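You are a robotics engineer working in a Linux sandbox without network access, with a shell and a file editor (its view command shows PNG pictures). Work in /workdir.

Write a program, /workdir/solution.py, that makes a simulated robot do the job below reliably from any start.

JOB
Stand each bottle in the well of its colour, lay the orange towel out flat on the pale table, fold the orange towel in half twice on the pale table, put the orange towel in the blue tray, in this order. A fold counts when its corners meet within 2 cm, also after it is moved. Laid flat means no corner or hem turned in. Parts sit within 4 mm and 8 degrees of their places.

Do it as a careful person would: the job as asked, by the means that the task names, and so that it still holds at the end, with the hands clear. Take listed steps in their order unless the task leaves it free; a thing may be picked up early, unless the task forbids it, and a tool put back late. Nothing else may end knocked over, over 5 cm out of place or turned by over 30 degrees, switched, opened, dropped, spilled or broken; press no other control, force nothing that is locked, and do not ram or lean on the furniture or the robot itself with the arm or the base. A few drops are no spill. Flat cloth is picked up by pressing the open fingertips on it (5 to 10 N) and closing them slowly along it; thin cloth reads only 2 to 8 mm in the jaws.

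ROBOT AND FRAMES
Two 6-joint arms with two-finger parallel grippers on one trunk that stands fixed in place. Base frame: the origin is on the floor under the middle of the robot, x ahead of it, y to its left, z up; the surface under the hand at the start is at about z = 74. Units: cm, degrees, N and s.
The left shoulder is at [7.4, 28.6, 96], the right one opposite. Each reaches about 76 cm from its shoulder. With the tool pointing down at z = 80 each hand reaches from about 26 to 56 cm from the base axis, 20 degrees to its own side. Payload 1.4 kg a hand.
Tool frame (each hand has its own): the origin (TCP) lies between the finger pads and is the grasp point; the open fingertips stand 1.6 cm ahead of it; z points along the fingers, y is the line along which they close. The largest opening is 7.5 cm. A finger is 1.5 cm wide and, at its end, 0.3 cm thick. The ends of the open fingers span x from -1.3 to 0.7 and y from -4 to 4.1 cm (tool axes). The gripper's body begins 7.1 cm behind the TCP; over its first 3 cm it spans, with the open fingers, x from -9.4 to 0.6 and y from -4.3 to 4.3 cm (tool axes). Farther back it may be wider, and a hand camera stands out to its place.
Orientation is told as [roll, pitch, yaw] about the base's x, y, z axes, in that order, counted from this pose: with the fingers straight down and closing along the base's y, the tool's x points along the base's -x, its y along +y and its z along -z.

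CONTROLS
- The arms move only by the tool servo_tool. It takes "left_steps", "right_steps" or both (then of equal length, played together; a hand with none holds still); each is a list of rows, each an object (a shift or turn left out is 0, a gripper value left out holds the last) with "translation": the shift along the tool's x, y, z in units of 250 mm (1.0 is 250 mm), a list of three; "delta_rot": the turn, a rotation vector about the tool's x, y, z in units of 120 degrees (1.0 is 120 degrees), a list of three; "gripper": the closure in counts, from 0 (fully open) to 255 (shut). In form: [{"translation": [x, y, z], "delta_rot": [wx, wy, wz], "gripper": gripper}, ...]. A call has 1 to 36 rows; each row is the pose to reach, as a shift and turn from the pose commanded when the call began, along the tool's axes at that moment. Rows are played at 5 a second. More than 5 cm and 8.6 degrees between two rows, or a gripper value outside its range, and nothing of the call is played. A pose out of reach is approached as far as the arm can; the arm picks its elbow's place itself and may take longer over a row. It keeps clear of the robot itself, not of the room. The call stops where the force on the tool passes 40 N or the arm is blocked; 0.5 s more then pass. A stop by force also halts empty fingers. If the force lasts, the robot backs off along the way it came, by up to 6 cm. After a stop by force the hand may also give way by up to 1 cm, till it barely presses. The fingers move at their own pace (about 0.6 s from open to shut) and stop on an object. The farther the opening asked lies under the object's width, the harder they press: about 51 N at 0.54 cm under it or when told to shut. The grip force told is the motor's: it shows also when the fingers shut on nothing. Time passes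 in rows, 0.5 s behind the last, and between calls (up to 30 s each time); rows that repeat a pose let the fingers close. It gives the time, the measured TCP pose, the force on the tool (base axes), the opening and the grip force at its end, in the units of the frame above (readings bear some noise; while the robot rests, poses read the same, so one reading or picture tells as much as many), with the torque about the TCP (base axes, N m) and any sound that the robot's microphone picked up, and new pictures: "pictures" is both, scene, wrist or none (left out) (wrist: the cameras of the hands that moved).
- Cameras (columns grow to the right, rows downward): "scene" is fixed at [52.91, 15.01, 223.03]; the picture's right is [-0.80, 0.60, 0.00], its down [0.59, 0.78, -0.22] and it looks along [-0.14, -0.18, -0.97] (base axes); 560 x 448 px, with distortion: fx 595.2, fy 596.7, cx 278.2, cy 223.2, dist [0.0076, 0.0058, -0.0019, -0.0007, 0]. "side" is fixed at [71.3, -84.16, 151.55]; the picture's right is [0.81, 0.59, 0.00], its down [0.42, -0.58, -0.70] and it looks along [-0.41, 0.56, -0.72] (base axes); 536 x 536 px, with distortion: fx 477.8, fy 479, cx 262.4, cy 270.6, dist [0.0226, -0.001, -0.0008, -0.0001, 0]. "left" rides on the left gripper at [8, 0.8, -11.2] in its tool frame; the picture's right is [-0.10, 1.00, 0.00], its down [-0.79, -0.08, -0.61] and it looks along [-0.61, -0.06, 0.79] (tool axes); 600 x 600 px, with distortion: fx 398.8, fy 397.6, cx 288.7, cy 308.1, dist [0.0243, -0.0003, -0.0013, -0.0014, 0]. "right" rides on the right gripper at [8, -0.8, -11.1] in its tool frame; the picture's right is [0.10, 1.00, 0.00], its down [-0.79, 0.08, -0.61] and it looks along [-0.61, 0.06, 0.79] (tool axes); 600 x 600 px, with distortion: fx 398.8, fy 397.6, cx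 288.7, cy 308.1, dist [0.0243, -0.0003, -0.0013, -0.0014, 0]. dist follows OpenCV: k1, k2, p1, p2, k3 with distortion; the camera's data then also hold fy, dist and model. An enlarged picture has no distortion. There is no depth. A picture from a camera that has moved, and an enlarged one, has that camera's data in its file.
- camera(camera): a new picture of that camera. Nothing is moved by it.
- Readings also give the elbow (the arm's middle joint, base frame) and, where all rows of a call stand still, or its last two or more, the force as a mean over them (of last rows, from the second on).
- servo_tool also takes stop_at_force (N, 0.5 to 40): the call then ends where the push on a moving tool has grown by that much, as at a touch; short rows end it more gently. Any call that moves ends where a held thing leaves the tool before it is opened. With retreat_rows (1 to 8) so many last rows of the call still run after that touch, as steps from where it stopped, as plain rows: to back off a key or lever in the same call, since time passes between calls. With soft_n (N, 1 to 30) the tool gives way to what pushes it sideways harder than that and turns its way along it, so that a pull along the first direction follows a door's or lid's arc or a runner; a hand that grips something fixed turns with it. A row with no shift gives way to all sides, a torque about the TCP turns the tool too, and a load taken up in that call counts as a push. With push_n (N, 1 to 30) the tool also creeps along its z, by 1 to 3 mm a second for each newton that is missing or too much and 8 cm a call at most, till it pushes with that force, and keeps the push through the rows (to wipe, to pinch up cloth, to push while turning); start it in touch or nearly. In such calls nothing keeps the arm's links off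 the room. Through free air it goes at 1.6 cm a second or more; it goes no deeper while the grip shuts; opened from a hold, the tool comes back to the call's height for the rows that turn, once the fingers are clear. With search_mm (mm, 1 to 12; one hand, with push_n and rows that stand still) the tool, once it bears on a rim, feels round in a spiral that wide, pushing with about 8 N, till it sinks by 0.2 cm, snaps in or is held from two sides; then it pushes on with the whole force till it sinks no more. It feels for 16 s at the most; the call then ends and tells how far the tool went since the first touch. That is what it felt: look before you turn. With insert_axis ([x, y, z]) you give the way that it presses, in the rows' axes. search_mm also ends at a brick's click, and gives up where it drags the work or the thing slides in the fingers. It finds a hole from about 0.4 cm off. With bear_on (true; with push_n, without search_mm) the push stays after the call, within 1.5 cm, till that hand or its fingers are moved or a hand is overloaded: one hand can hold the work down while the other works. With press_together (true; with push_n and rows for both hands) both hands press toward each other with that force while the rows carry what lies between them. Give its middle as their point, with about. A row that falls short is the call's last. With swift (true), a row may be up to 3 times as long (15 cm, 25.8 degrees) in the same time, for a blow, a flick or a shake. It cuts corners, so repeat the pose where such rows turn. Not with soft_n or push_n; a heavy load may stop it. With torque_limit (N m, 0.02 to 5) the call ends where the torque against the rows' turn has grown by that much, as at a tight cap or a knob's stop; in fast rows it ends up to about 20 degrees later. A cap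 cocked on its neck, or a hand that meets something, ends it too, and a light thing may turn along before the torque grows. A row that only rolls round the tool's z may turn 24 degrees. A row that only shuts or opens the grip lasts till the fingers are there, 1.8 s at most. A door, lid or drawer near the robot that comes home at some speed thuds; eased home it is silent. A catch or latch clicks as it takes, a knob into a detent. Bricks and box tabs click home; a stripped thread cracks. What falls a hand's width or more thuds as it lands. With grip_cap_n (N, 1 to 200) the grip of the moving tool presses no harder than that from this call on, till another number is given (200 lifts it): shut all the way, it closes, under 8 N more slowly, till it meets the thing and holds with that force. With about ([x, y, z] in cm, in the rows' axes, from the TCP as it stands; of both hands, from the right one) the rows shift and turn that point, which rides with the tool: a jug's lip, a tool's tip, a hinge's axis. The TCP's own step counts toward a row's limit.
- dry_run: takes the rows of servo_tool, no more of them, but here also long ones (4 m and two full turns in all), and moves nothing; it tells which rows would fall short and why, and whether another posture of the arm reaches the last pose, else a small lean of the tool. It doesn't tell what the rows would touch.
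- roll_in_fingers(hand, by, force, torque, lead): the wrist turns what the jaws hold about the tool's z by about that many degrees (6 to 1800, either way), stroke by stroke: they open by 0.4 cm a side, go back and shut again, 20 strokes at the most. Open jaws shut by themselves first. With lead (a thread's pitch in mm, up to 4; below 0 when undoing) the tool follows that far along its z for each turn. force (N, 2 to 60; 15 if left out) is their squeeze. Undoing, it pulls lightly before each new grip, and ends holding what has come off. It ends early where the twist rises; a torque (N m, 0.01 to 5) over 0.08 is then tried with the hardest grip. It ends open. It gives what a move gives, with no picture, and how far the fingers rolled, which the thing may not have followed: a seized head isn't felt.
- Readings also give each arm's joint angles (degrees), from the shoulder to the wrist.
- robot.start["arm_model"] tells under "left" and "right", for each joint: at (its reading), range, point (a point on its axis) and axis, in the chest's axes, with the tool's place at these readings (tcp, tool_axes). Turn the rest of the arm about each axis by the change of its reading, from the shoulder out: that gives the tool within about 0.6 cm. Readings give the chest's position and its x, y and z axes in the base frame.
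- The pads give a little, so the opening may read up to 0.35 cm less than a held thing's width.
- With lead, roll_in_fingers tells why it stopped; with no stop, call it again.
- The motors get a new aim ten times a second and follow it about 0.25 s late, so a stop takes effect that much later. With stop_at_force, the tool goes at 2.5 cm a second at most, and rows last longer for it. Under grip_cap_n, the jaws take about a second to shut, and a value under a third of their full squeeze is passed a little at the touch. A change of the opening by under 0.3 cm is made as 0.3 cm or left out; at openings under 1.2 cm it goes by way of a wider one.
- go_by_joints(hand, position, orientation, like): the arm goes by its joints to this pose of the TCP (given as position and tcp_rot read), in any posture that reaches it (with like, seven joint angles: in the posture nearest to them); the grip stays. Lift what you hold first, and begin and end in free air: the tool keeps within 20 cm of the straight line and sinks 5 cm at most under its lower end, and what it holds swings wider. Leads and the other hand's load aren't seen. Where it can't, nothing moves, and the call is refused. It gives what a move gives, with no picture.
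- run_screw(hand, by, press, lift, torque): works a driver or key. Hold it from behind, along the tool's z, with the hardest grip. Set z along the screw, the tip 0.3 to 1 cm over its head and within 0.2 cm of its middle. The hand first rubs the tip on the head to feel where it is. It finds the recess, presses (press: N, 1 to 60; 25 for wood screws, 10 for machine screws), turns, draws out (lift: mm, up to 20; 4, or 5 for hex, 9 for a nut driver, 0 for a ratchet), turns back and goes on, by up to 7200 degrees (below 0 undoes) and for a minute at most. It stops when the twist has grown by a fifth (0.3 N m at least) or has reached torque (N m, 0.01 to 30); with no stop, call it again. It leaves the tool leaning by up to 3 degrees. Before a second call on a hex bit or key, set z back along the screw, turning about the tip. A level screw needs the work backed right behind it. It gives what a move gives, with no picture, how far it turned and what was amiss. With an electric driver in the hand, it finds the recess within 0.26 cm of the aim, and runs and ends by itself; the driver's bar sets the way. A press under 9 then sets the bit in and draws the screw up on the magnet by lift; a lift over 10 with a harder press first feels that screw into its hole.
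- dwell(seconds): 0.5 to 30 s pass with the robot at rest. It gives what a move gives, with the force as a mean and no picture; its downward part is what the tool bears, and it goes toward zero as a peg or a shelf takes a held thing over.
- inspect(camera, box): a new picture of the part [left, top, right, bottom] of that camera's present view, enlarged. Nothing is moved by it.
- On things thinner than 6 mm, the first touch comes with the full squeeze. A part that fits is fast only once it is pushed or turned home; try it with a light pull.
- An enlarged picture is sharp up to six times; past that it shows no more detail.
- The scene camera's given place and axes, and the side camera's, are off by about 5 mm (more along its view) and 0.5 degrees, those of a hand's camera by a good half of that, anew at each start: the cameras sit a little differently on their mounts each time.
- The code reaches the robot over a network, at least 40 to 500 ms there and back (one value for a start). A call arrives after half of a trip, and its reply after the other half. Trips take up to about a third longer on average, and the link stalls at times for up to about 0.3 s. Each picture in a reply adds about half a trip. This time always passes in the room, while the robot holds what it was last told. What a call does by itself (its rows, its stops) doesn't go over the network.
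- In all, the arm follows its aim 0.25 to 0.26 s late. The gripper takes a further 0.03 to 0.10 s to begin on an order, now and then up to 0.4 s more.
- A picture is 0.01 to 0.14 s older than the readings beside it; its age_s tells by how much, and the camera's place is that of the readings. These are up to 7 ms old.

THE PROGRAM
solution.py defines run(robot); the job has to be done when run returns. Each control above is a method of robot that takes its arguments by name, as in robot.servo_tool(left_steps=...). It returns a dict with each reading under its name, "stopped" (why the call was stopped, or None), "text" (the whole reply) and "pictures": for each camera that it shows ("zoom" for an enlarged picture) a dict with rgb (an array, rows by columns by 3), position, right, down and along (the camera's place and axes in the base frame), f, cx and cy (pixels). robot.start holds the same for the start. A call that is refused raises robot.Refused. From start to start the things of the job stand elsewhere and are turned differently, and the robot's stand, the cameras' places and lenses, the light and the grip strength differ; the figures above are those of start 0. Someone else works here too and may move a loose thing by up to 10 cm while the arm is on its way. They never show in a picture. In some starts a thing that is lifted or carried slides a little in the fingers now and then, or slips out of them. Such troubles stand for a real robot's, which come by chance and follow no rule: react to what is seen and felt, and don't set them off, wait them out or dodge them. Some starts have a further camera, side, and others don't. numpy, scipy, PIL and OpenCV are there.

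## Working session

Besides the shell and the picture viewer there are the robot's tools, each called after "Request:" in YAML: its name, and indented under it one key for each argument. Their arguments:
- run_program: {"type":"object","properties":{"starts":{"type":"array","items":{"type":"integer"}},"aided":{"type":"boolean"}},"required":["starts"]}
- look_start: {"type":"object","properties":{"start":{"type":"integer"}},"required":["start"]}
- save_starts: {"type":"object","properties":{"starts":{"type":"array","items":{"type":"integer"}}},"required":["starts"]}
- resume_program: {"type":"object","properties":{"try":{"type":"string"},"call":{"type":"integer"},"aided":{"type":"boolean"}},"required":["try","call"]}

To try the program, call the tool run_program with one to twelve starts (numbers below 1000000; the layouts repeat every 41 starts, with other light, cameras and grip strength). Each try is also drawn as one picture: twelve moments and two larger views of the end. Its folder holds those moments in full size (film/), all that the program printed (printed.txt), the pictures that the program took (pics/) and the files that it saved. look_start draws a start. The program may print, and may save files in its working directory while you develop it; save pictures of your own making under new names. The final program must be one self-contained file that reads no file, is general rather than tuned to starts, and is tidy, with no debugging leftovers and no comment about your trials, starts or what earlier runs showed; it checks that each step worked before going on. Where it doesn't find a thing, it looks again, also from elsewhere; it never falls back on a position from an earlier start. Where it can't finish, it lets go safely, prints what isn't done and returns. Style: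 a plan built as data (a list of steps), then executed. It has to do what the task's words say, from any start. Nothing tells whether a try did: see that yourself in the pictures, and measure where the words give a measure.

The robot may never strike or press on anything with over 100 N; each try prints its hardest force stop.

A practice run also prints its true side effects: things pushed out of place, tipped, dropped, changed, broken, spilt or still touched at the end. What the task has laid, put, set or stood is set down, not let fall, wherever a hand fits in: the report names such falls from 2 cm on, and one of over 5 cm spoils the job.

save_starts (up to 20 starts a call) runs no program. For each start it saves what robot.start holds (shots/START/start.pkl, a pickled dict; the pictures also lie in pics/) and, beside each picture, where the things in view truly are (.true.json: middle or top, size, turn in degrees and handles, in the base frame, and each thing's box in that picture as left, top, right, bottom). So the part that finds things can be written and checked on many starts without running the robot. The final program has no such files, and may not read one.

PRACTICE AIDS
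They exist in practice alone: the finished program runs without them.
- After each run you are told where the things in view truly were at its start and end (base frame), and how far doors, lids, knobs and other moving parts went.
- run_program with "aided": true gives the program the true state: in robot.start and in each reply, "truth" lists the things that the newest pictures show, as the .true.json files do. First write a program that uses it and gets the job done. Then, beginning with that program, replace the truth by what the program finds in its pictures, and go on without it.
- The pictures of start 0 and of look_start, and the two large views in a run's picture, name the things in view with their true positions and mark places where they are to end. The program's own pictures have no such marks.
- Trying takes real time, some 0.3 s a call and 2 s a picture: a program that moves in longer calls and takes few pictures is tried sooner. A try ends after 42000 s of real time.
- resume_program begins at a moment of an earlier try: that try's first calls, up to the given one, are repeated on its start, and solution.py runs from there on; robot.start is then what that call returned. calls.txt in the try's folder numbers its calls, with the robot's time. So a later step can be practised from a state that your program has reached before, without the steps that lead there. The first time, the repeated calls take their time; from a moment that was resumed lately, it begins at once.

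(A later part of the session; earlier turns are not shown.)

```bash
cd /workdir && cat > /tmp/e.py <<'EOF'
import sys,re; sys.path.insert(0,'/workdir/dev'); from ed import *
s=open('src/p8_towel.py').read()
head=s[:s.index('# ---------------------------------------------------------------- folding and putting away')]
tail='''# ---------------------------------------------------------------- folding and putting away

# Both folds go across the towel's length. A fold across the first one would leave the inner layers
# too long by the way round its crease, and so push their corners apart.
WHOLE_WIDTH, WHOLE_LENGTH = (27.8, 31.6), (43.5, 46.2)
HALF_LENGTH, QUARTER_LENGTH = (20.0, 23.8), (8.8, 13.4)
FOLD_TOLERANCE = 2.0

# A fold lifts so many layers, with pinches (depth, opening, tilt) that are set in from the sides.
# The hands rise to the places (ahead, height) of lift, then follow arc to where the far edge is,
# and end short of it and to its left. They draw the edge between them taut by so much.
Fold = namedtuple("Fold", "layers pinch inset lift arc short aside taut")
FIRST_FOLD = Fold(1, (4.2, 6.2, 3.0), 2.7, [(0, 9), (-3.5, 20)],
                  [(-18, 16), (-9, 13.5), (-3, 6.5)], (-0.1, 0.8), -0.3, 0.5)
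SECOND_FOLD = Fold(2, (4.4, 6.7, 8.0), 2.7, [(1.5, 5), (4, 7)],
                   [(-6.5, 8), (-3.5, 6.5), (-1.5, 4.3)], (-0.3, -0.3), 0.0, 0.3)
SHARES = np.linspace(0, 1, 7)
TUNE = dict(depth=5.6, opening=7.4, tilt=15, way=[(14.5, 32), (14.5, 26), (9.5, 22)], last=-9.0, dabs=())


def plan_slide(rig, obstacles, frames, twist, spots):
    """The cost and the hands' ways for sliding the towel through frames by two spots on it."""
    yaw, lean, later = combinations(range(-180, 180, 15), *[range(-36, 37, 12)] * 2)[..., None]
    R = attitude(yaw + SHARES * twist, lean + SHARES * (later - lean))
    ways = {hand: tip_pose(frames.p + frames.R @ spot, R) for hand, spot in zip(HANDS, spots)}
    return best_pair(ways, {
        hand: (np.hypot(lean, later)[:, 0] / 30) ** 2
        + awkwardness(rig, hand, way, obstacles, 6.0).max(1)
        + awkwardness(rig, hand, aloft(chosen(way, np.s_[:, 0])), obstacles, 6.0)
        for hand, way in ways.items()})


def slide_towel(rig, room, now, place, facing, holds):
    """Press open fingers on the towel at one of these holds (ahead, aside), and slide it into the lane.

    If need be, it is turned only a part of the way.
    """
    obstacles, plans, height = room.obstacles(), [], max(room.layers, 2) * LAYER
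    lane = plan_lane(obstacles)[1]
    path = np.outer(np.minimum(2 * SHARES, 1), placed(lane, [place, 0, 0]) - now.p)
    for part, (ahead, aside) in itertools.product((1, 0.5), holds):
        twist = part * wrapped(bearing(lane.R[:, 0]) + facing - bearing(now.R[:, 0]))
        frames = Pose(now.p + path, turn("z", SHARES * twist) @ now.R)
        plans.append(plan_slide(rig, obstacles, frames, twist, [[ahead, aside, height], [ahead, -aside, height]]))
        dbg("slide", ahead, aside, twist, plans[-1][0], {h: (yaw_of(w.R)[[0, -1]], w.R[[0, -1], 2, 0]) for h, w in plans[-1][1].items()})  #dbg
        if plans[-1][0] < 4:
            break
    cost, ways = min(plans, key=lambda plan: plan[0])
    if np.isinf(cost):
        raise Trouble("the towel cannot be slid from where it lies")
    hover(rig, {hand: chosen(way, 0) for hand, way in ways.items()}, obstacles, 6.0)
    rig.travel({hand: [chosen(way, 0)] for hand, way in ways.items()}, speed=8, loaded=True)
    rig.travel({hand: [chosen(way, k) for k in (0, 0, 0, *range(len(way.p)))]
                for hand, way in ways.items()}, speed=5, push_n=2)
    rig.move({hand: [shifted(arm.aim, 2.5 * UP)] for hand, arm in rig.arms.items()})
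    survey_towel(rig, room)


def edge_pinches(fold, corners):
    """The pinches at the towel's near corners, and the motion that takes each to the fold's end."""
    near, (depth, opening, tilt), pinches, then = edge_between(*corners[:2]), fold.pinch, {}, {}
    for (hand, side), corner in zip(HANDS.items(), corners):
        anchor = corner + near.R @ [depth, -side * fold.inset, fold.layers * LAYER]
        pinches[hand] = Pinch(anchor, bearing(near.R[:, 0]), opening, tilt)
        end = Pose(anchor + near.R @ [8 + 13 / fold.layers, 0, 2], near.R @ turn("y", -10 - 10 * side))
        then[hand] = joined(end, inverted(Pose(anchor, near.R)))
    return pinches, then


def fold_over(rig, room, fold):
    """Lay the towel's near edge on its far one.

    The hands turn about the line between them only, or the edge would go slack and ruck up.
    """
    sheet, obstacles, height = fit_sheet(room.towel), room.obstacles(), fold.layers * LAYER
    near, (pinches, then) = edge_between(*sheet.corners[:2]), edge_pinches(fold, sheet.corners)
    poses, pinned = take_corners(rig, room, sheet.corners, pinches, then, 1.5)
    dbg("layers", [a.opening for a in rig.arms.values()], [(pinned[h] - c) @ near.R for h, c in zip(HANDS, sheet.corners)])  #dbg
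    if min(arm.opening for arm in rig.arms.values()) < 0.3 * (fold.layers - 1):
        raise Trouble("a layer of the towel was left behind")
    held = edge_between(*(arm.tip for arm in rig.arms.values()))
    span = norm((pinned["left"] - pinned["right"])[:2]) + fold.taut

    def arc(line, places):
        return [({hand: Pose(placed(line, [ahead, side * span / 2, rise]), line.R @ held.R.T @ poses[hand].R)
                  for hand, side in HANDS.items()}, 5) for ahead, rise in places]

    carry(rig, arc(held, fold.lift), obstacles, 0.03, speed=12)
    view = rig.look(placed(near, rectangle(30, 38) + [26 / fold.layers, 0, 0]))
    far = find_far_edge(find_towel(view, partial(behind_arms, rig), height), near, sheet.sides[2] + 0.3)
    dbg("far edge", far.p, local(edge_between(*sheet.corners[[3, 2]]), far.p), bearing(far.R[:, 0]) - bearing(sheet.corners[3] - sheet.corners[2]) + 90)  #dbg
    dbg_side(rig, 18)  #dbg
    end = edge_between(*(
        placed(far, (pinned[hand] - corner) @ near.R * [-1, 1, 0] + [-short, side * sheet.sides[0] / 2 + fold.aside, 0])
        for (hand, side), corner, short in zip(HANDS.items(), sheet.corners, fold.short)))
    carry(rig, arc(end, fold.arc), obstacles, 0.03, speed=10)
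    carry(rig, arc(end, [(0, 0.8 + 2 * height)]), obstacles, 0.03, speed=5)
    dbg_hold(rig, True)  #dbg
    room.layers = 2 * fold.layers
    room.under = placed(far, np.outer([1, -1], [0, sheet.sides[2] / 2 + 0.15, 0]))
    let_go(rig, dict.fromkeys(HANDS, far.R[:, 0]), obstacles, (2.2, 3.3))
    survey_towel(rig, room)


def measure_fold(room):
    """Tell from a fresh fold's top layer, and from the far corners that it covered, how well they meet."""
    pose = fit_sheet(room.towel).pose
    top, widest = corner_reach(room.top.points, pose), corner_reach(room.towel.points, pose, 2.6)
    under, room.under = np.minimum(corner_reach(room.under, pose), widest), None
    covered = room.stack[:room.layers // 2]
    room.stack = np.r_[covered - covered.max(0), [(top - under)[:2] - [-0.2, 0.15]]]
    room.gap = norm(room.stack[:, None] - room.stack).max()
    dbg("MEASURED", room.layers // 2, *(room.stack[1:] - room.stack[0]).reshape(-1, 2), room.gap)  #dbg


def corners_meet(room):
    """Whether the last fold measured well, and no layer has slid out since.

    Each time that the towel had to be unfolded again, a little more is let pass.
    """
    pose, limit = fit_sheet(room.towel).pose, FOLD_TOLERANCE + 0.1 * (room.tries["unfolding"] - 2)
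    bared = norm(corner_reach(room.towel.points, pose, 2.6) - corner_reach(room.top.points, pose))
    return room.gap < limit and bared.max() < limit + 0.4


def lies_in_reach(rig, room, fold):
    """Whether the towel lies well for a fold; with each attempt, less is asked."""
    pinches, then = edge_pinches(fold, fit_sheet(room.towel).corners)
    room.tries[fold.layers] += 1
    dbg("in reach", fold.layers, plan_pinches(rig, pinches, room.obstacles(), 1.5, then, play=5)[0])  #dbg
    return plan_pinches(rig, pinches, room.obstacles(), 1.5, then, play=5)[0] < 12 * room.tries[fold.layers]


def fold_towel(fold, rig, room):
    """Fold the towel, or first slide it to where the hands have the room for that."""
    if lies_in_reach(rig, room, fold):
        fold_over(rig, room, fold)
    else:
        slide_towel(rig, room, fit_sheet(room.towel).pose, 23, 0, [(ahead / fold.layers, 10) for ahead in (10, 7, 4)])


def has_size(room, across, ahead, ragged=2.4):
    """Whether the towel is a neat rectangle whose sides are within these bounds."""
    sheet = fit_sheet(room.towel)
    least, most = np.transpose(2 * [across, ahead])
    return sheet.ragged < ragged and np.all((least < sheet.sides) & (sheet.sides < most))


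def is_halved(room):
    return has_size(room, WHOLE_WIDTH, HALF_LENGTH) and corners_meet(room)


def is_quartered(room):
    return ((has_size(room, WHOLE_WIDTH, QUARTER_LENGTH) or has_size(room, QUARTER_LENGTH, WHOLE_WIDTH))
            and corners_meet(room))


def is_stowed(room):
    return room.in_tray() == 1 and is_quartered(room)


def plan_end_pinch(rig, room):
    """The cost, the frame, the pinch and the pose for taking the folded towel by its handier end."""
    sheet, later, plans = fit_sheet(room.towel), Pose(placed(room.tray, [-14.5, 0, 3]), room.tray.R), []
    for k in np.argsort(sheet.sides)[:2]:
        end = edge_between(sheet.corners[k], sheet.corners[(k + 1) % 4])
        pinch = Pinch(placed(end, [TUNE["depth"], 0, 3.3 * LAYER]), bearing(end.R[:, 0]), TUNE["opening"], TUNE["tilt"])
        cost, poses = plan_pinches(rig, {"right": pinch}, room.obstacles(), 2,
                                   {"right": joined(later, inverted(end))})
        dbg("end", end.p, cost, yaw_of(poses["right"].R), poses["right"].R[:, 2])  #dbg
        plans.append((cost, end, pinch, poses["right"]))
    return min(plans, key=lambda plan: plan[0])


def put_in_tray(rig, room):
    """Lift the folded towel by all the layers of one end, and lay it along the tray toward the robot."""
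    hand, obstacles = "right", room.obstacles()
    cost, end, pinch, pose = plan_end_pinch(rig, room)
    room.tries["end"] += 1
    if cost > 10 * room.tries["end"]:
        slide_towel(rig, room, fit_sheet(room.towel).pose, 21, -40, [(0, 11), (0, 9)])
        return
    hover(rig, {hand: pose}, obstacles, pinch.opening)
    confirm_towel(rig, room, hand, end.p + 3 * UP)
    pinch_cloth(rig, {hand: pinch}, {hand: pose})
    dbg("layers", rig.arms[hand].opening, local(end, rig.arms[hand].tip))  #dbg
    dbg_hold(rig, True)  #dbg

    def along(line, places):
        return [({hand: Pose(placed(line, [ahead, 0, height]), line.R @ end.R.T @ pose.R)}, 15)
                for ahead, height in places]

    carry(rig, along(end, [(7.5, 11), (13, 21), (19, 32)]), obstacles, speed=10)
    dbg_hold(rig, True)  #dbg
    for _ in range(3):
        tray, obstacles = room.tray, room.obstacles(but=["tray"]) + tray_walls(room.tray)
        carry(rig, along(tray, TUNE["way"][:1]), obstacles, speed=12, rest=4)
        survey_tray(rig, room)
        if norm(room.tray.p - tray.p) < 2:
            break
    dbg_side(rig, 18)  #dbg
    last = TUNE["last"]
    carry(rig, along(room.tray, TUNE["way"][1:]), obstacles, speed=5)
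    dbg_side(rig, 18)  #dbg
    carry(rig, along(room.tray, [(last + 7.5, 14), (last + 2.8, 5), (last + 1.5, 2.8), (last, 2.6)]), obstacles, speed=6)
    dbg_hold(rig, True)  #dbg
    let_go(rig, {hand: -room.tray.R[:, 0]}, obstacles, TUNE["dabs"])
    survey_towel(rig, room)
    dbg("IN TRAY", room.in_tray(), local(room.tray, room.towel.points).min(0), local(room.tray, room.towel.points).max(0))  #dbg
'''
open('src/p8_towel.py','w').write(head+tail)
sub('p8_towel','''        slide_towel(rig, room, edge_between(*edge), 0, [6],
                    [((5, aside), (5, -aside)) for aside in (11, 9)])
        survey_towel(rig, room)
        return''','''        slide_towel(rig, room, edge_between(*edge), 6, 0, [(5, 11), (5, 9)])
        return''')
sub('p8_towel','''placed(hem_frame(room.towel), [11, 11, 0]), 9)''','''placed(fit_sheet(room.towel).pose, [11, 14, 0]), 9)''')
s=open('src/p6_towel_see.py').read()
s=s[:s.index('# Outward from the folded')]+'''def corner_reach(points, pose, radius=1.0):
    """How far points reach outward along both axes of a frame, at its far and its near corners."""
    seen = local(pose, points)[:, :2] * np.array([[1, 1], [1, -1], [-1, 1], [-1, -1]])[:, None]
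    return np.array([q[norm(q - q[q.sum(1).argmax()]) < radius].max(0) for q in seen])
'''
open('src/p6_towel_see.py','w').write(s)
sub('p4_see','''        # The corners under a fold that is yet to be measured, and what the folds measured.
        self.under, self.overhang, self.gap = None, np.zeros((2, 2)), np.inf''','''        # The corners under a fold that is yet to be measured, the far corners' places layer by
        # layer, and the widest gap between them.
        self.under, self.stack, self.gap = None, np.zeros((1, 2, 2)), np.inf''')
sub('p9_job','''    halved = Step("fold the towel in half", halve_towel, is_halved, recover_towel, 16,
                  flat, [bottles])
    turned = Step("turn the halved towel", turn_towel, is_turned, recover_towel, 10, halved)
    quartered = Step("fold the towel in half again", quarter_towel, is_quartered, recover_towel, 10, turned)
''','''    halved = Step("fold the towel in half", partial(fold_towel, FIRST_FOLD), is_halved,
                  recover_towel, 16, flat, [bottles])
    quartered = Step("fold the towel in half again", partial(fold_towel, SECOND_FOLD), is_quartered,
                     recover_towel, 12, halved)
''')
sub('p9_job','halved, turned, quartered, stowed','halved, quartered, stowed')
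sub('dbg','H = hem_frame(room.towel);','H = fit_sheet(room.towel).pose;')
EOF
python3 /tmp/e.py && python3 dev/build.py tv && cat dev/w1.py && python3 dev/f12.py 077 | grep -v "^    .*|.*|.*|.*|.*|" | cut -c1-170 | head -60
```

```text
2680 lines
# offline: towel motions with ideal perception
import sys,time,os; sys.path.insert(0,'/workdir/dev');os.chdir('/tmp')
from b1 import *
from v import views
def sheet(pose,l,w):
    r=placed(pose,rectangle(l,w));P=np.vstack([np.linspace(a,b,int(norm(a-b)*4),endpoint=False) for a,b in zip(r,np.roll(r,-1,0))]);return Outline(P,np.ones(len(P),bool))
v=[v for v in views('006_start7') if v.n==26][0];heap=find_towel(v,lambda P:P[:,0]<0)
S={}
sol.measure_fold=lambda room:0
sol.VERBOSE=os.environ.get("V")
sol.survey_towel=lambda rig,room,h=0:(raise_hands(rig,room.obstacles()),clear_view(rig,WORK_AREA.points(),room.obstacles()))
sol.confirm_towel=lambda *a:0;sol.survey_tray=lambda *a:0
sol.find_far_edge=lambda o,near,w:Pose(placed(near,[30.5 if w>26 else 30,0,0]),near.R)
sol.find_free_edge=lambda o,near,w:Pose(placed(near,[2,0,0]),near.R);sol.find_crease=lambda *a:np.zeros(2);sol.find_towel=lambda *a:room.towel
_carry=sol.carry
def carry2(rig,st,ob,*a,**k):
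    if 'stop_at_force' in k:
        t,f=st[0];m=(t['left'].p+t['right'].p)/2;sp=next(S['spans']);st=[({h:Pose(m+unit(p.p-m)*sp/2,p.R) for h,p in t.items()},f)]
    _carry(rig,st,ob,*a,**k)
sol.carry=carry2
_sl=sol.slide_towel
def sl(rig,room,now,t,p,h,*a):
    _sl(rig,room,now,t,p,h,*a);room.towel=sheet(Pose(placed(lane,[16.3,0,0]),lane.R),44.8,29.3) if 1 else sheet(Pose(placed(lane,[15,0,0]),lane.R@turn('z',-72)),14.8,22.2)
sol.slide_towel=sl
_catch=sol.catch_lowest
def catch2(*a): _catch(*a);S['L'].pop(0)
sol.catch_lowest=catch2
Rig.hand_view=lambda r,h:r.arms[h].camera_pose(r.arms[h].read,r.arms[h].errors)
sol.sight_lowest=lambda cam:(cam.p,unit(max((a.tip for a in rig.arms.values()),key=lambda p:p[2])-S['L'][0]*UP+(3+s%4)*heading(s*77)-cam.p))
_ex=sol.exchange_corner
def ex(rig,room,lane,yaws,hand): S['side']=HANDS[hand];r=_ex(rig,room,lane,yaws,hand);S['side']=0;return r
sol.exchange_corner=ex
_tr=sol.trail_corner
def tr(rig,room,lane,hand): S['trail']=HANDS[hand];r=_tr(rig,room,lane,hand);S['trail']=0;return r
sol.trail_corner=tr
_dbg=sol.dbg
def dbg2(*a):
    _dbg(*a)
    if a[0]=='MISHAP': out.append(str(a[1]))
    if a[0]=='hems' and a[1]>6: out.append(('hems',round(float(a[1]),1)))
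    if a[0]=='  carry' and a[2]>9: out.append(('carry',a[1][-1][1].round(),round(float(a[2]),1)))
    if a[0]=='in reach' and a[2]>5 and (a[1]==2 or a[2]<99): out.append((a[1],round(float(a[2]),1)))
    if a[0]=='slide' and a[3]>12: out.append(('slide',round(float(a[3]),1)))
sol.dbg=dbg2
Rig.look=lambda s,p:None
sol.PICS=False;sol._true_towel=lambda:''
for s in map(int,sys.argv[1:]) if sys.argv[1:] else range(30):
    room=true_room(s);room.bottles={c:room.over_well(c,-WELL_DEPTH) for c in COLOURS};F=Fake(s);rig=Rig(F)
    room.tray=frame(room.tray.p,(bearing(room.tray.R[:,0])+90)%180-90);out=[];t0=time.time()
    def do(n,f):
        if os.environ.get('ONLY') and n not in os.environ['ONLY'].split(','): return
        room.layers=1
        try: sol.survey_towel(rig,room);f()
        except Trouble as e: out.append((n,str(e)))
    by=0 if spare_room(room)>3.6 else next((by for by in (3, 4.5, 6, 7.5, 9) if spare_room(room, by) > 4.3), 10)
    if by: do('push',lambda:push_tray(rig,room,by));room.tray=shifted(room.tray,-by*room.tray.R[:,1])
    gap,lane=plan_lane(room.obstacles())
    room.towel=heap._replace(points=heap.points-heap.points.mean(0)+at_height(common.truth(s)['orange towel']['centre'],74))
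    def diamond(p,f): return sheet(frame(placed(lane,p)+7*heading(bearing(lane.R[:,0])+f),bearing(lane.R[:,0])+f+45),10,10)
    sol.find_towel=lambda *a:diamond([31+s%3,6*S['trail'],0],140+s%5*20) if S.get('trail') else diamond([6+s%3*3,S['side']*(14-s%4*2),0],-45*S['side']) if S.get('side') else room.towel
    seq=iter([diamond([6+s%3*3,-14+s%4*2,0],45)]);S['spans']=iter([25]);S['L']=[50] if s%2 else [28+s%5*4,50,51]
    do('short',lambda:flatten_towel(rig,room))
    seq=iter([diamond([8,-12,0],45)]*2);S['spans']=iter([42,25]);S['L']=[30+s%5*3,44,50,49,50] if s%2 else [52,49]
    room.towel=sheet(frame(placed(lane,[36,-8,0]),30),20,20);room.laid=shake_out;do('far',lambda:flatten_towel(rig,room))
    room.laid=None;seq=iter([])
    room.towel=sheet(Pose(placed(lane,[24,0,0]),lane.R),32,29.3)
    do('shake1',lambda:flatten_towel(rig,room))
    room.laid=shake_out;do('draw',lambda:flatten_towel(rig,room))
    room.towel=sheet(Pose(placed(lane,[20.8,0,0]),lane.R),44.8,29.8);do('fold1',lambda:halve_towel(rig,room));room.tries.clear();room.towel=sheet(Pose(placed(lane,[22.8,0,0]),lane.R),44.8,29.3);do('fold1',lambda:halve_towel(rig,room))
    room.towel=sheet(Pose(placed(lane,[21,0,0]),lane.R),22.2,29.8);do('turn',lambda:turn_towel(rig,room))
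    R=lane.R@turn("z",1);Y=min(-0.22*lane.p[1],3)-0.5
    room.towel=sheet(Pose(placed(lane,[17.8,Y,0]),R),29.8,22.2);F.hold=0.8;do("fold2",lambda:quarter_towel(rig,room))
    room.towel=sheet(Pose(placed(lane,[25,Y,0]),R),14.8,22.2);F.hold=1;do('put',lambda:put_in_tray(rig,room))
    if by: do('back',lambda:push_tray(rig,room,-by))
    print(s,by,'gap %.1f'%gap,lane.p[:2],bearing(lane.R[:,0]).round(),out,'%.0fs sim %.0fs cpu'%(F.t,time.time()-t0),flush=True)
077_start1  {'depth': 5.6, 'aside': -3.0, 'splay': 0, 'opening': 7.4, 'tilt': 15, 'first': 12, 'dabs': (), 'slack1': -0.5}
    [104 227s]  fold the  L [ 0.2 -0.1  2.0] R [ 0.3  0.5  1.5] wid 29.6 29.0 sides [ 29.6  22.6  29.0  22.3] rag 0.63  | layers [0.42 0.57] [[ 4.26 -2.58  0.78] [4.2  2.
    [113 249s]  turn the  L [ 0.3 -0.1  2.0] R [ 0.4  0.4  1.6] wid 29.5 29.0 sides [ 22.3  29.0  21.9  29.4] rag 0.47 
    [131 284s]  fold the  [ 0.6  0.1  0.7] [ 0.1  2.2  0.6] [ 0.0  0.0  2.6]  12 0.6 34 2.2 23 2.2 14 0.0 |2.2 0.6 sides [ 22.4  15.5  21.9  14.1] rag 0.47  | layers [0.7
    [146 319s]  put the t [ 2.9 -1.3  0.0] [ 2.3  0.4  0.3] [ 2.8 -1.6  2.4]  12 3.1 34 2.1 23 1.8 14 3.2 |2.3 0.3 sides [ 22.3  14.0  21.9  13.3] rag 1.22 
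    [161 356s]  put the t [ 2.6 -1.3  0.0] [ 2.3  0.1  0.5] [ 2.6 -2.2  1.3]  12 2.9 34 2.3 23 1.4 14 3.4 |2.3 0.9 sides [ 22.1  14.1  21.9  13.8] rag 1.17 
    [176 394s]  put the t [ 1.5 -0.7  0.1] [ 1.3  0.2  0.8] [ 1.8 -1.8  1.4]  12 1.7 34 2.1 23 1.0 14 2.5 |1.3 1.1 sides [ 22.1  14.5  21.9  13.9] rag 0.92 
    [191 431s]  put the t [ 1.6 -0.3  0.2] [ 1.1  0.5  0.9] [ 1.9 -1.7  1.6]  12 1.7 34 2.3 23 0.9 14 2.5 |1.2 1.4 sides [ 22.1  15.0  20.6  13.9] rag 0.81 
    [196 436s]  put the t [ 1.6 -0.3  0.2] [ 1.1  0.5  0.9] [ 1.9 -1.7  1.6]  12 1.7 34 2.3 23 0.9 14 2.5 |1.2 1.4 sides [ 22.2  14.9  20.4  13.9] rag 0.85  | TROUBLE the
    [201 441s]  put the t [ 1.6 -0.3  0.2] [ 1.1  0.5  0.9] [ 1.9 -1.7  1.6]  12 1.7 34 2.3 23 0.9 14 2.5 |1.2 1.4 sides [ 22.1  14.9  20.6  13.9] rag 0.77  | TROUBLE the
077_start10  {'depth': 5.6, 'aside': -3.0, 'splay': 0, 'opening': 7.4, 'tilt': 15, 'first': 12, 'dabs': (), 'slack1': -1.1}
077_start11  {'depth': 5.6, 'aside': -3.0, 'splay': 0, 'opening': 7.4, 'tilt': 15, 'first': 12, 'dabs': (), 'slack1': -0.5}
    [105 226s]  fold the  L [ 0.7  0.7  2.5] R [ 1.1  2.0  1.5] wid 29.7 28.4 sides [ 29.8  21.4  30.2  22.2] rag 1.23  | layers [0.78 0.41] [[ 4.08 -2.69  0.52] [4.25 2.
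    [114 248s]  turn the  L [ 0.7  0.7  2.4] R [ 1.3  1.9  1.3] wid 29.7 28.6 sides [ 21.0  30.5  22.8  29.4] rag 1.45 
    [133 280s]  fold the  [ 0.9  1.1  0.6] [ 0.7  1.3  1.2] [-0.3 -0.3  2.5]  12 1.5 34 1.9 23 0.3 14 0.4 |1.5 1.9 sides [ 22.7  15.0  22.6  13.4] rag 1.17  | layers [0.7
    [148 315s]  put the t [ 1.9  0.9  0.0] [ 1.7  0.7  0.7] [ 2.2 -1.2  2.3]  12 2.1 34 1.9 23 0.3 14 2.5 |1.8 2.1 sides [ 22.4  14.3  21.0  13.9] rag 1.41 
    [163 348s]  put the t [ 2.3  0.6  0.0] [ 2.5  0.4  0.6] [ 3.0 -1.7  1.5]  12 2.4 34 2.1 23 0.3 14 3.5 |2.5 2.4 sides [ 22.4  13.8  19.9  14.2] rag 1.47 
    [178 380s]  put the t [ 3.4  0.1  0.0] [ 3.6 -0.4  0.5] [ 4.2 -2.5  1.2]  12 3.4 34 2.2 23 0.5 14 4.9 |3.6 2.7 sides [ 22.1  14.0  21.3  14.1] rag 1.43 
    [193 414s]  put the t [ 3.9 -0.1  0.1] [ 4.3 -0.7  0.5] [ 5.1 -2.9  1.1]  12 3.9 34 2.4 23 0.7 14 5.8 |4.3 3.0 sides [ 21.9  14.2  20.8  14.3] rag 1.41 
    [198 419s]  put the t [ 3.9 -0.0  0.1] [ 4.3 -0.6  0.5] [ 5.1 -2.8  1.1]  12 3.9 34 2.4 23 0.7 14 5.8 |4.3 3.0 sides [ 22.1  13.8  21.1  14.1] rag 1.47  | TROUBLE the
    [203 423s]  put the t [ 3.9 -0.0  0.1] [ 4.3 -0.6  0.5] [ 5.1 -2.9  1.1]  12 3.9 34 2.4 23 0.7 14 5.8 |4.3 3.0 sides [ 22.1  14.2  20.8  14.1] rag 1.52  | TROUBLE the
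077_start12  {'depth': 5.6, 'aside': -3.0, 'splay': 0, 'opening': 7.4, 'tilt': 15, 'first': 12, 'dabs': (), 'slack1': -1.1}
    [122 270s]  fold the  L [-0.1  0.9  1.6] R [ 0.4  1.4  0.9] wid 29.7 29.1 sides [ 29.5  22.1  30.3  22.1] rag 0.51  | layers [0.38 0.38] [[ 4.15 -2.56  0.7 ] [4.01 2.
    [131 294s]  turn the  L [-0.1  0.9  1.6] R [ 0.6  1.3  0.9] wid 29.8 29.4 sides [ 21.9  30.2  22.1  29.4] rag 0.66 
    [145 320s]  fold the  L [-0.1  0.9  1.5] R [ 0.5  0.8  1.4] wid 29.0 29.1 sides [ 22.0  29.1  22.4  28.8] rag 0.59  | layers [0.79 0.41] [[ 4.54 -2.51  1.4 ] [4.65 2.
    [163 354s]  fold the  [ 0.0  0.8  0.6] [-0.6  2.5  0.8] [-0.8  0.3  2.5]  12 0.8 34 2.1 23 1.8 14 0.9 |2.5 1.0 sides [ 22.3  16.2  21.9  14.1] rag 0.6  | layers [0.77
    [178 391s]  put the t [-0.1  1.3  0.5] [-0.4  2.2  0.8] [-0.0 -0.3  2.4]  12 1.3 34 2.5 23 0.9 14 0.3 |2.2 1.6 sides [ 21.9  15.7  21.9  13.8] rag 0.63 
    [193 426s]  put the t [-0.3  1.4  0.3] [-0.5  1.9  0.8] [ 0.0 -0.9  2.3]  12 1.4 34 2.8 23 0.5 14 0.9 |1.9 2.3 sides [ 21.7  15.6  21.8  13.6] rag 0.79 
    [208 461s]  put the t [-0.0  1.2  0.4] [ 0.0  1.1  1.0] [ 0.5 -1.7  2.3]  12 1.2 34 2.9 23 0.1 14 1.8 |1.1 3.0 sides [ 21.8  15.8  21.4  14.1] rag 0.79 
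    [223 498s]  put the t [ 0.6  0.9  0.3] [ 0.8  0.8  0.9] [ 1.6 -2.1  2.5]  12 1.1 34 3.0 23 0.2 14 2.6 |1.1 3.2 sides [ 15.7  21.3  13.1  21.9] rag 1.12 
    [228 503s]  put the t [ 0.6  0.9  0.3] [ 0.8  0.8  0.9] [ 1.6 -2.1  2.5]  12 1.1 34 3.0 23 0.2 14 2.6 |1.1 3.2 sides [ 15.7  21.3  13.1  21.9] rag 1.12  | TROUBLE the
    [233 508s]  put the t [ 0.6  0.9  0.3] [ 0.8  0.8  0.9] [ 1.6 -2.1  2.5]  12 1.1 34 3.0 23 0.2 14 2.6 |1.1 3.2 sides [ 15.7  21.3  13.1  21.9] rag 1.13  | TROUBLE the
077_start13  {'depth': 5.6, 'aside': -3.0, 'splay': 0, 'opening': 7.4, 'tilt': 15, 'first': 12, 'dabs': (), 'slack1': -1.1}
    [119 244s]  fold the  L [-0.2  0.9  2.0] R [ 0.8  1.9  1.0] wid 29.6 28.6 sides [ 29.6  20.9  30.5  21.8] rag 1.18  | layers [0.39 0.42] [[ 4.32 -2.56  0.86] [4.14 2.
    [128 267s]  turn the  L [-0.3  1.0  2.0] R [ 0.8  1.7  0.9] wid 29.5 28.8 sides [ 20.1  30.5  21.8  29.4] rag 1.26 
    [147 304s]  fold the  [-0.2  0.8  0.6] [ 0.1  1.4  1.2] [-1.1 -0.2  2.6]  12 0.8 34 2.0 23 0.7 14 1.1 |1.4 1.3 sides [ 22.1  15.6  21.9  14.2] rag 0.44  | layers [0.8
    [162 337s]  put the t [-0.1  1.4  0.5] [ 0.2  1.3  1.1] [-0.0 -1.1  2.5]  12 1.4 34 2.4 23 0.3 14 1.1 |1.3 2.6 sides [ 21.8  15.3  22.2  13.9] rag 0.5 
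    [177 372s]  put the t [-0.4  1.2  0.5] [-0.2  0.9  1.1] [-0.2 -1.6  2.6]  12 1.3 34 2.5 23 0.4 14 1.6 |0.9 2.8 sides [ 21.6  15.1  22.0  13.7] rag 0.66 
    [192 408s]  put the t [-0.3  1.3  0.5] [ 0.3  0.6  1.1] [ 0.5 -1.9  2.6]  12 1.3 34 2.5 23 0.9 14 1.9 |0.7 3.2 sides [ 21.6  15.4  21.6  13.9] rag 0.91 
    [207 442s]  put the t [-0.1  0.8  0.6] [ 0.1  0.2  1.1] [-0.6 -1.9  2.1]  12 0.9 34 2.2 23 0.7 14 2.0 |0.2 2.8 sides [ 21.6  15.2  20.8  14.1] rag 0.8 
    [212 446s]  put the t [-0.1  0.8  0.6] [ 0.1  0.2  1.1] [-0.6 -1.9  2.1]  12 0.9 34 2.2 23 0.7 14 2.0 |0.2 2.8 sides [ 21.7  15.2  20.8  14.1] rag 0.76  | TROUBLE the
    [217 450s]  put the t [-0.1  0.8  0.6] [ 0.1  0.2  1.1] [-0.6 -1.9  2.1]  12 0.9 34 2.2 23 0.7 14 2.0 |0.2 2.8 sides [ 21.7  15.2  20.8  14.1] rag 0.75  | TROUBLE the
077_start2  {'depth': 5.6, 'aside': -3.0, 'splay': 0, 'opening': 7.4, 'tilt': 15, 'first': 12, 'dabs': (), 'slack1': -0.5}
077_start3  {'depth': 5.6, 'aside': -3.0, 'splay': 0, 'opening': 7.4, 'tilt': 15, 'first': 12, 'dabs': (), 'slack1': -0.5}
    [104 221s]  fold the  L [-0.1  0.3  2.1] R [ 0.3  0.8  1.1] wid 29.6 29.1 sides [ 29.6  22.4  29.5  22.1] rag 0.49  | layers [0.42 0.41] [[ 4.37 -2.46  0.72] [4.2  2.
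    [113 246s]  turn the  L [-0.0  0.4  2.1] R [ 0.3  0.5  1.0] wid 29.5 29.3 sides [ 22.1  29.7  22.1  29.4] rag 0.43 
    [128 271s]  fold the  L [-0.2  0.4  2.1] R [ 0.3  0.7  1.7] wid 29.1 28.8 sides [ 21.5  29.3  22.4  28.7] rag 0.86  | layers [0.8 0.41] [[ 4.51 -2.08  1.28] [4.52 2. 
    [147 306s]  fold the  [ 0.2  0.4  1.1] [-0.3  1.4  1.1] [-0.2 -0.9  2.3]  12 0.4 34 2.3 23 1.1 14 0.9 |1.4 1.4 sides [ 22.4  15.5  21.8  14.1] rag 0.5  | layers [0.82
    [162 340s]  put the t [-0.5  1.0  0.7] [-1.0  1.7  0.9] [-0.2 -1.2  2.1]  12 1.1 34 3.0 23 0.9 14 1.2 |2.0 2.2 sides [ 21.9  15.8  21.7  13.1] rag 1.0 
    [177 375s]  put the t [-0.9  1.7  0.4] [-1.0  2.0  0.9] [-0.0 -1.1  1.7]  12 1.9 34 3.2 23 0.3 14 1.1 |2.2 2.9 sides [ 21.7  15.8  21.2  13.5] rag 1.18 
    [192 408s]  put the t [-0.3  2.1  0.4] [-0.4  2.2  1.0] [ 0.9 -1.5  1.6]  12 2.1 34 3.9 23 0.1 14 1.7 |2.2 3.8 sides [ 21.7  16.2  20.8  14.0] rag 1.43 
    [207 441s]  put the t [-0.5  1.6  0.5] [-0.4  1.7  1.1] [ 0.9 -2.1  1.6]  12 1.7 34 4.0 23 0.1 14 2.3 |1.7 4.0 sides [ 16.4  21.1  13.6  21.8] rag 1.69 
    [212 446s]  put the t [-0.5  1.6  0.5] [-0.4  1.7  1.1] [ 0.9 -2.1  1.6]  12 1.7 34 4.0 23 0.1 14 2.3 |1.7 4.0 sides [ 16.4  21.1  13.6  21.8] rag 1.71  | TROUBLE the
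    [217 450s]  put the t [-0.5  1.6  0.5] [-0.4  1.7  1.1] [ 0.9 -2.1  1.6]  12 1.7 34 4.0 23 0.1 14 2.3 |1.7 4.0 sides [ 16.4  21.1  13.6  21.8] rag 1.67  | TROUBLE the
077_start4  {'depth': 5.6, 'aside': -3.0, 'splay': 0, 'opening': 7.4, 'tilt': 15, 'first': 12, 'dabs': (), 'slack1': -0.5}
077_start5  {'depth': 5.6, 'aside': -3.0, 'splay': 0, 'opening': 7.4, 'tilt': 15, 'first': 12, 'dabs': (), 'slack1': -0.5}
    [129 291s]  fold the  L [-0.3  0.6  2.1] R [ 0.6  1.7  1.5] wid 29.4 28.3 sides [ 29.4  21.8  30.1  22.1] rag 0.84  | layers [0.4 0.4] [[ 4.33 -2.67  0.91] [4.34 2.79
    [138 314s]  turn the  L [-0.3  0.6  2.1] R [ 0.6  1.5  1.7] wid 29.7 28.9 sides [ 20.4  30.1  21.4  29.4] rag 0.96 
    [156 351s]  fold the  [-0.1  0.9  0.6] [-0.0  1.8  1.0] [-0.4  0.3  2.3]  12 0.9 34 1.5 23 0.9 14 0.5 |1.8 0.7 sides [ 22.0  15.7  22.3  14.0] rag 0.66  | layers [0.5
    [172 391s]  put the t [-1.1  2.4  0.3] [-0.4  3.0  0.7] [ 0.3  0.5  2.1]  12 2.6 34 2.6 23 0.9 14 0.6 |3.0 2.3 sides [ 21.6  16.7  22.3  13.6] rag 0.68 
```

```bash
cd /workdir && python3 - <<'EOF'
s=open('dev/w1.py').read()
a=s.index("    room.towel=sheet(Pose(placed(lane,[20.8,0,0])");b=s.index("    if by: do('back'")
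s=s[:a]+'''    room.towel=sheet(Pose(placed(lane,[22.8,0,0]),lane.R),44.8,29.3);S['far']=34;do('fold1',lambda:fold_towel(FIRST_FOLD,rig,room))
    room.towel=sheet(Pose(placed(lane,[22.8,0,0]),lane.R),22.2,29.4);S['far']=22.2;F.hold=0.8;do("fold2",lambda:fold_towel(SECOND_FOLD,rig,room))
    room.towel=sheet(Pose(placed(lane,[28.3,0,0]),lane.R),11.2,29.4);F.hold=1;do('put',lambda:put_in_tray(rig,room))
'''+s[b:]
s=s.replace("[30.5 if w>26 else 30,0,0]","[S['far'],0,0]")
s=s.replace("if a[0]=='hems' and a[1]>6: out.append(('hems',round(float(a[1]),1)))","if a[0]=='end': out.append(('end',round(float(a[2]),1)))")
s=s.replace("if a[0]=='slide' and a[3]>12: out.append(('slide',round(float(a[3]),1)))","if a[0]=='slide': out.append(('slide',round(float(a[4]),1)))")
open('dev/w1.py','w').write(s)
EOF
ONLY=fold1,fold2,put dev/w.sh
```

```text
0 0 gap 4.0 [ 23.8 -11. ] 4.0 [('end', 30.2), ('end', 32.8), ('slide', 2.2)] 85s sim 3s cpu
1 0 gap 5.9 [ 23.  -14.5] 0.0 [('end', 3.3), ('end', 32.1)] 96s sim 2s cpu
2 0 gap 4.5 [ 23.8 -13. ] -4.0 [('end', 3.3), ('end', 6.9)] 98s sim 2s cpu
3 0 gap 4.1 [ 23.8 -16.5] -4.0 [('end', 3.3), ('end', 4.7)] 105s sim 3s cpu
4 0 gap 5.8 [ 23. -12.] 0.0 [('end', 3.3), ('end', 6.9)] 96s sim 2s cpu
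5 6 gap 4.6 [ 23. -15.] 0.0 [('end', 3.9), ('end', 17.3)] 99s sim 3s cpu
6 4.5 gap 4.8 [23.8 -6.5] -4.0 [('end', 3.3), ('end', inf)] 96s sim 3s cpu
7 0 gap 5.7 [ 23. -11.] 0.0 [('end', 3.3), ('end', 16.5)] 92s sim 2s cpu
8 10 gap 3.9 [ 23.8 -18.5] 4.0 [('end', 4.7), ('end', 31.4)] 97s sim 3s cpu
9 0 gap 5.8 [ 23.  -17.5] 0.0 [(1, 5.1), ('end', 3.3), ('end', 31.4)] 89s sim 2s cpu
10 0 gap 5.8 [23.  -9.5] 0.0 [('end', 3.3), ('end', 33.1)] 93s sim 2s cpu
11 0 gap 5.7 [ 23. -15.] 0.0 [('end', 3.3), ('end', 32.0)] 97s sim 2s cpu
12 6 gap 4.5 [ 23.8 -12.5] -4.0 [('end', 30.1), ('end', 13.3), ('slide', 2.3)] 76s sim 3s cpu
13 0 gap 4.7 [ 23.8 -12. ] -4.0 [('end', 3.6), ('end', 9.6)] 99s sim 3s cpu
14 6 gap 4.7 [ 23. -13.] 0.0 [(1, 5.7), ('end', 30.1), ('end', 32.1), ('slide', 2.2)] 79s sim 3s cpu
15 0 gap 6.1 [ 23.  -11.5] 0.0 [('end', 30.1), ('end', 32.4), ('slide', 1.4)] 77s sim 3s cpu
16 0 gap 5.9 [23.  -6.5] 0.0 [('end', 3.3), ('end', inf)] 93s sim 2s cpu
17 0 gap 5.9 [23. -5.] 0.0 [('end', 5.9), ('end', inf)] 99s sim 2s cpu
18 0 gap 6.0 [ 23.  -16.5] 0.0 [('end', 3.3), ('end', 10.0)] 107s sim 3s cpu
19 0 gap 6.3 [23.  -4.5] 0.0 [('end', 3.3), ('end', inf)] 95s sim 2s cpu
20 6 gap 4.9 [ 23.  -16.5] 0.0 [(1, 6.2), ('end', 3.9), ('end', 12.0)] 103s sim 3s cpu
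21 0 gap 5.3 [23.  -8.5] 0.0 [('end', 7.6), ('end', 33.5)] 96s sim 2s cpu
22 0 gap 5.7 [ 23. -13.] 0.0 [('end', 3.3), ('end', 6.0)] 93s sim 2s cpu
23 0 gap 5.5 [ 23.8 -19.5] -4.0 [('carry', array([ 52., -34.,  76.]), 10.1), (2, 5.7), ('end', 4.0), ('end', 8.4)] 95s sim 2s cpu
24 4.5 gap 4.7 [ 23. -19.] 0.0 [('end', 4.1), ('end', 12.7)] 101s sim 3s cpu
25 0 gap 5.9 [23. -8.] 0.0 [(1, 5.6), ('end', 3.3), ('end', 8.3)] 95s sim 2s cpu
26 3 gap 4.6 [ 23. -13.] 0.0 [(1, 6.0), ('end', 30.1), ('end', 32.1), ('slide', 2.2)] 82s sim 3s cpu
27 4.5 gap 4.4 [24.6 -3.5] -8.0 [('end', 30.1), ('end', inf), ('slide', 2.2)] 87s sim 3s cpu
28 0 gap 5.5 [23. -8.] 0.0 [('end', 30.1), ('end', 34.3), ('slide', 1.4)] 74s sim 3s cpu
29 7.5 gap 5.1 [ 23.8 -14.5] 4.0 [('end', 4.0), ('end', 17.3)] 101s sim 3s cpu
```

```bash
cd /workdir && sed -i 's/placed(room.tray, \[-14.5, 0, 3\])/placed(room.tray, [-14.5, 0, 6])/' src/p8_towel.py && python3 dev/build.py tv && ONLY=put dev/w.sh
```

```text
2680 lines
0 0 gap 4.0 [ 23.8 -11. ] 4.0 [('end', 30.2), ('end', 32.8), ('slide', 2.2)] 20s sim 2s cpu
1 0 gap 5.9 [ 23.  -14.5] 0.0 [('end', 0.1), ('end', 32.1)] 37s sim 1s cpu
2 0 gap 4.5 [ 23.8 -13. ] -4.0 [('end', 0.1), ('end', 3.7)] 38s sim 1s cpu
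3 0 gap 4.1 [ 23.8 -16.5] -4.0 [('end', 0.1), ('end', 1.6)] 39s sim 1s cpu
4 0 gap 5.8 [ 23. -12.] 0.0 [('end', 0.1), ('end', 3.7)] 38s sim 1s cpu
5 6 gap 4.6 [ 23. -15.] 0.0 [('end', 0.7), ('end', 14.6)] 37s sim 1s cpu
6 4.5 gap 4.8 [23.8 -6.5] -4.0 [('end', 0.1), ('end', inf)] 38s sim 1s cpu
7 0 gap 5.7 [ 23. -11.] 0.0 [('end', 0.5), ('end', inf)] 36s sim 1s cpu
8 10 gap 3.9 [ 23.8 -18.5] 4.0 [('end', 1.6), ('end', 31.4)] 36s sim 1s cpu
9 0 gap 5.8 [ 23.  -17.5] 0.0 [('end', 0.1), ('end', 31.4)] 34s sim 1s cpu
10 0 gap 5.8 [23.  -9.5] 0.0 [('end', 0.1), ('end', 33.1)] 37s sim 1s cpu
11 0 gap 5.7 [ 23. -15.] 0.0 [('end', 0.1), ('end', 32.0)] 37s sim 1s cpu
12 6 gap 4.5 [ 23.8 -12.5] -4.0 [('end', 2.4), ('end', 8.1)] 38s sim 1s cpu
13 0 gap 4.7 [ 23.8 -12. ] -4.0 [('end', 0.4), ('end', 6.4)] 37s sim 1s cpu
14 6 gap 4.7 [ 23. -13.] 0.0 [('end', 4.1), ('end', 11.8)] 36s sim 1s cpu
15 0 gap 6.1 [ 23.  -11.5] 0.0 [('end', 30.1), ('end', 32.4), ('slide', 1.4)] 18s sim 2s cpu
16 0 gap 5.9 [23.  -6.5] 0.0 [('end', 0.1), ('end', inf)] 37s sim 1s cpu
17 0 gap 5.9 [23. -5.] 0.0 [('end', 1.8), ('end', inf)] 37s sim 1s cpu
18 0 gap 6.0 [ 23.  -16.5] 0.0 [('end', 0.1), ('end', 7.0)] 42s sim 1s cpu
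19 0 gap 6.3 [23.  -4.5] 0.0 [('end', 0.1), ('end', inf)] 38s sim 1s cpu
20 6 gap 4.9 [ 23.  -16.5] 0.0 [('end', 0.6), ('end', 9.1)] 37s sim 1s cpu
21 0 gap 5.3 [23.  -8.5] 0.0 [('end', 4.1), ('end', 33.5)] 36s sim 1s cpu
22 0 gap 5.7 [ 23. -13.] 0.0 [('end', 0.1), ('end', 2.9)] 38s sim 1s cpu
23 0 gap 5.5 [ 23.8 -19.5] -4.0 [('end', 0.6), ('end', 5.2)] 38s sim 1s cpu
24 4.5 gap 4.7 [ 23. -19.] 0.0 [('end', 0.8), ('end', 9.8)] 39s sim 1s cpu
25 0 gap 5.9 [23. -8.] 0.0 [('end', 0.1), ('end', 5.2)] 38s sim 1s cpu
26 3 gap 4.6 [ 23. -13.] 0.0 [('end', 30.1), ('end', 32.1), ('slide', 2.2)] 20s sim 1s cpu
27 4.5 gap 4.4 [24.6 -3.5] -8.0 [('end', 2.2), ('end', inf)] 40s sim 1s cpu
28 0 gap 5.5 [23. -8.] 0.0 [('end', 30.1), ('end', 34.3), ('slide', 1.4)] 18s sim 1s cpu
29 7.5 gap 5.1 [ 23.8 -14.5] 4.0 [('end', 1.5), ('end', 16.4)] 36s sim 1s cpu
```

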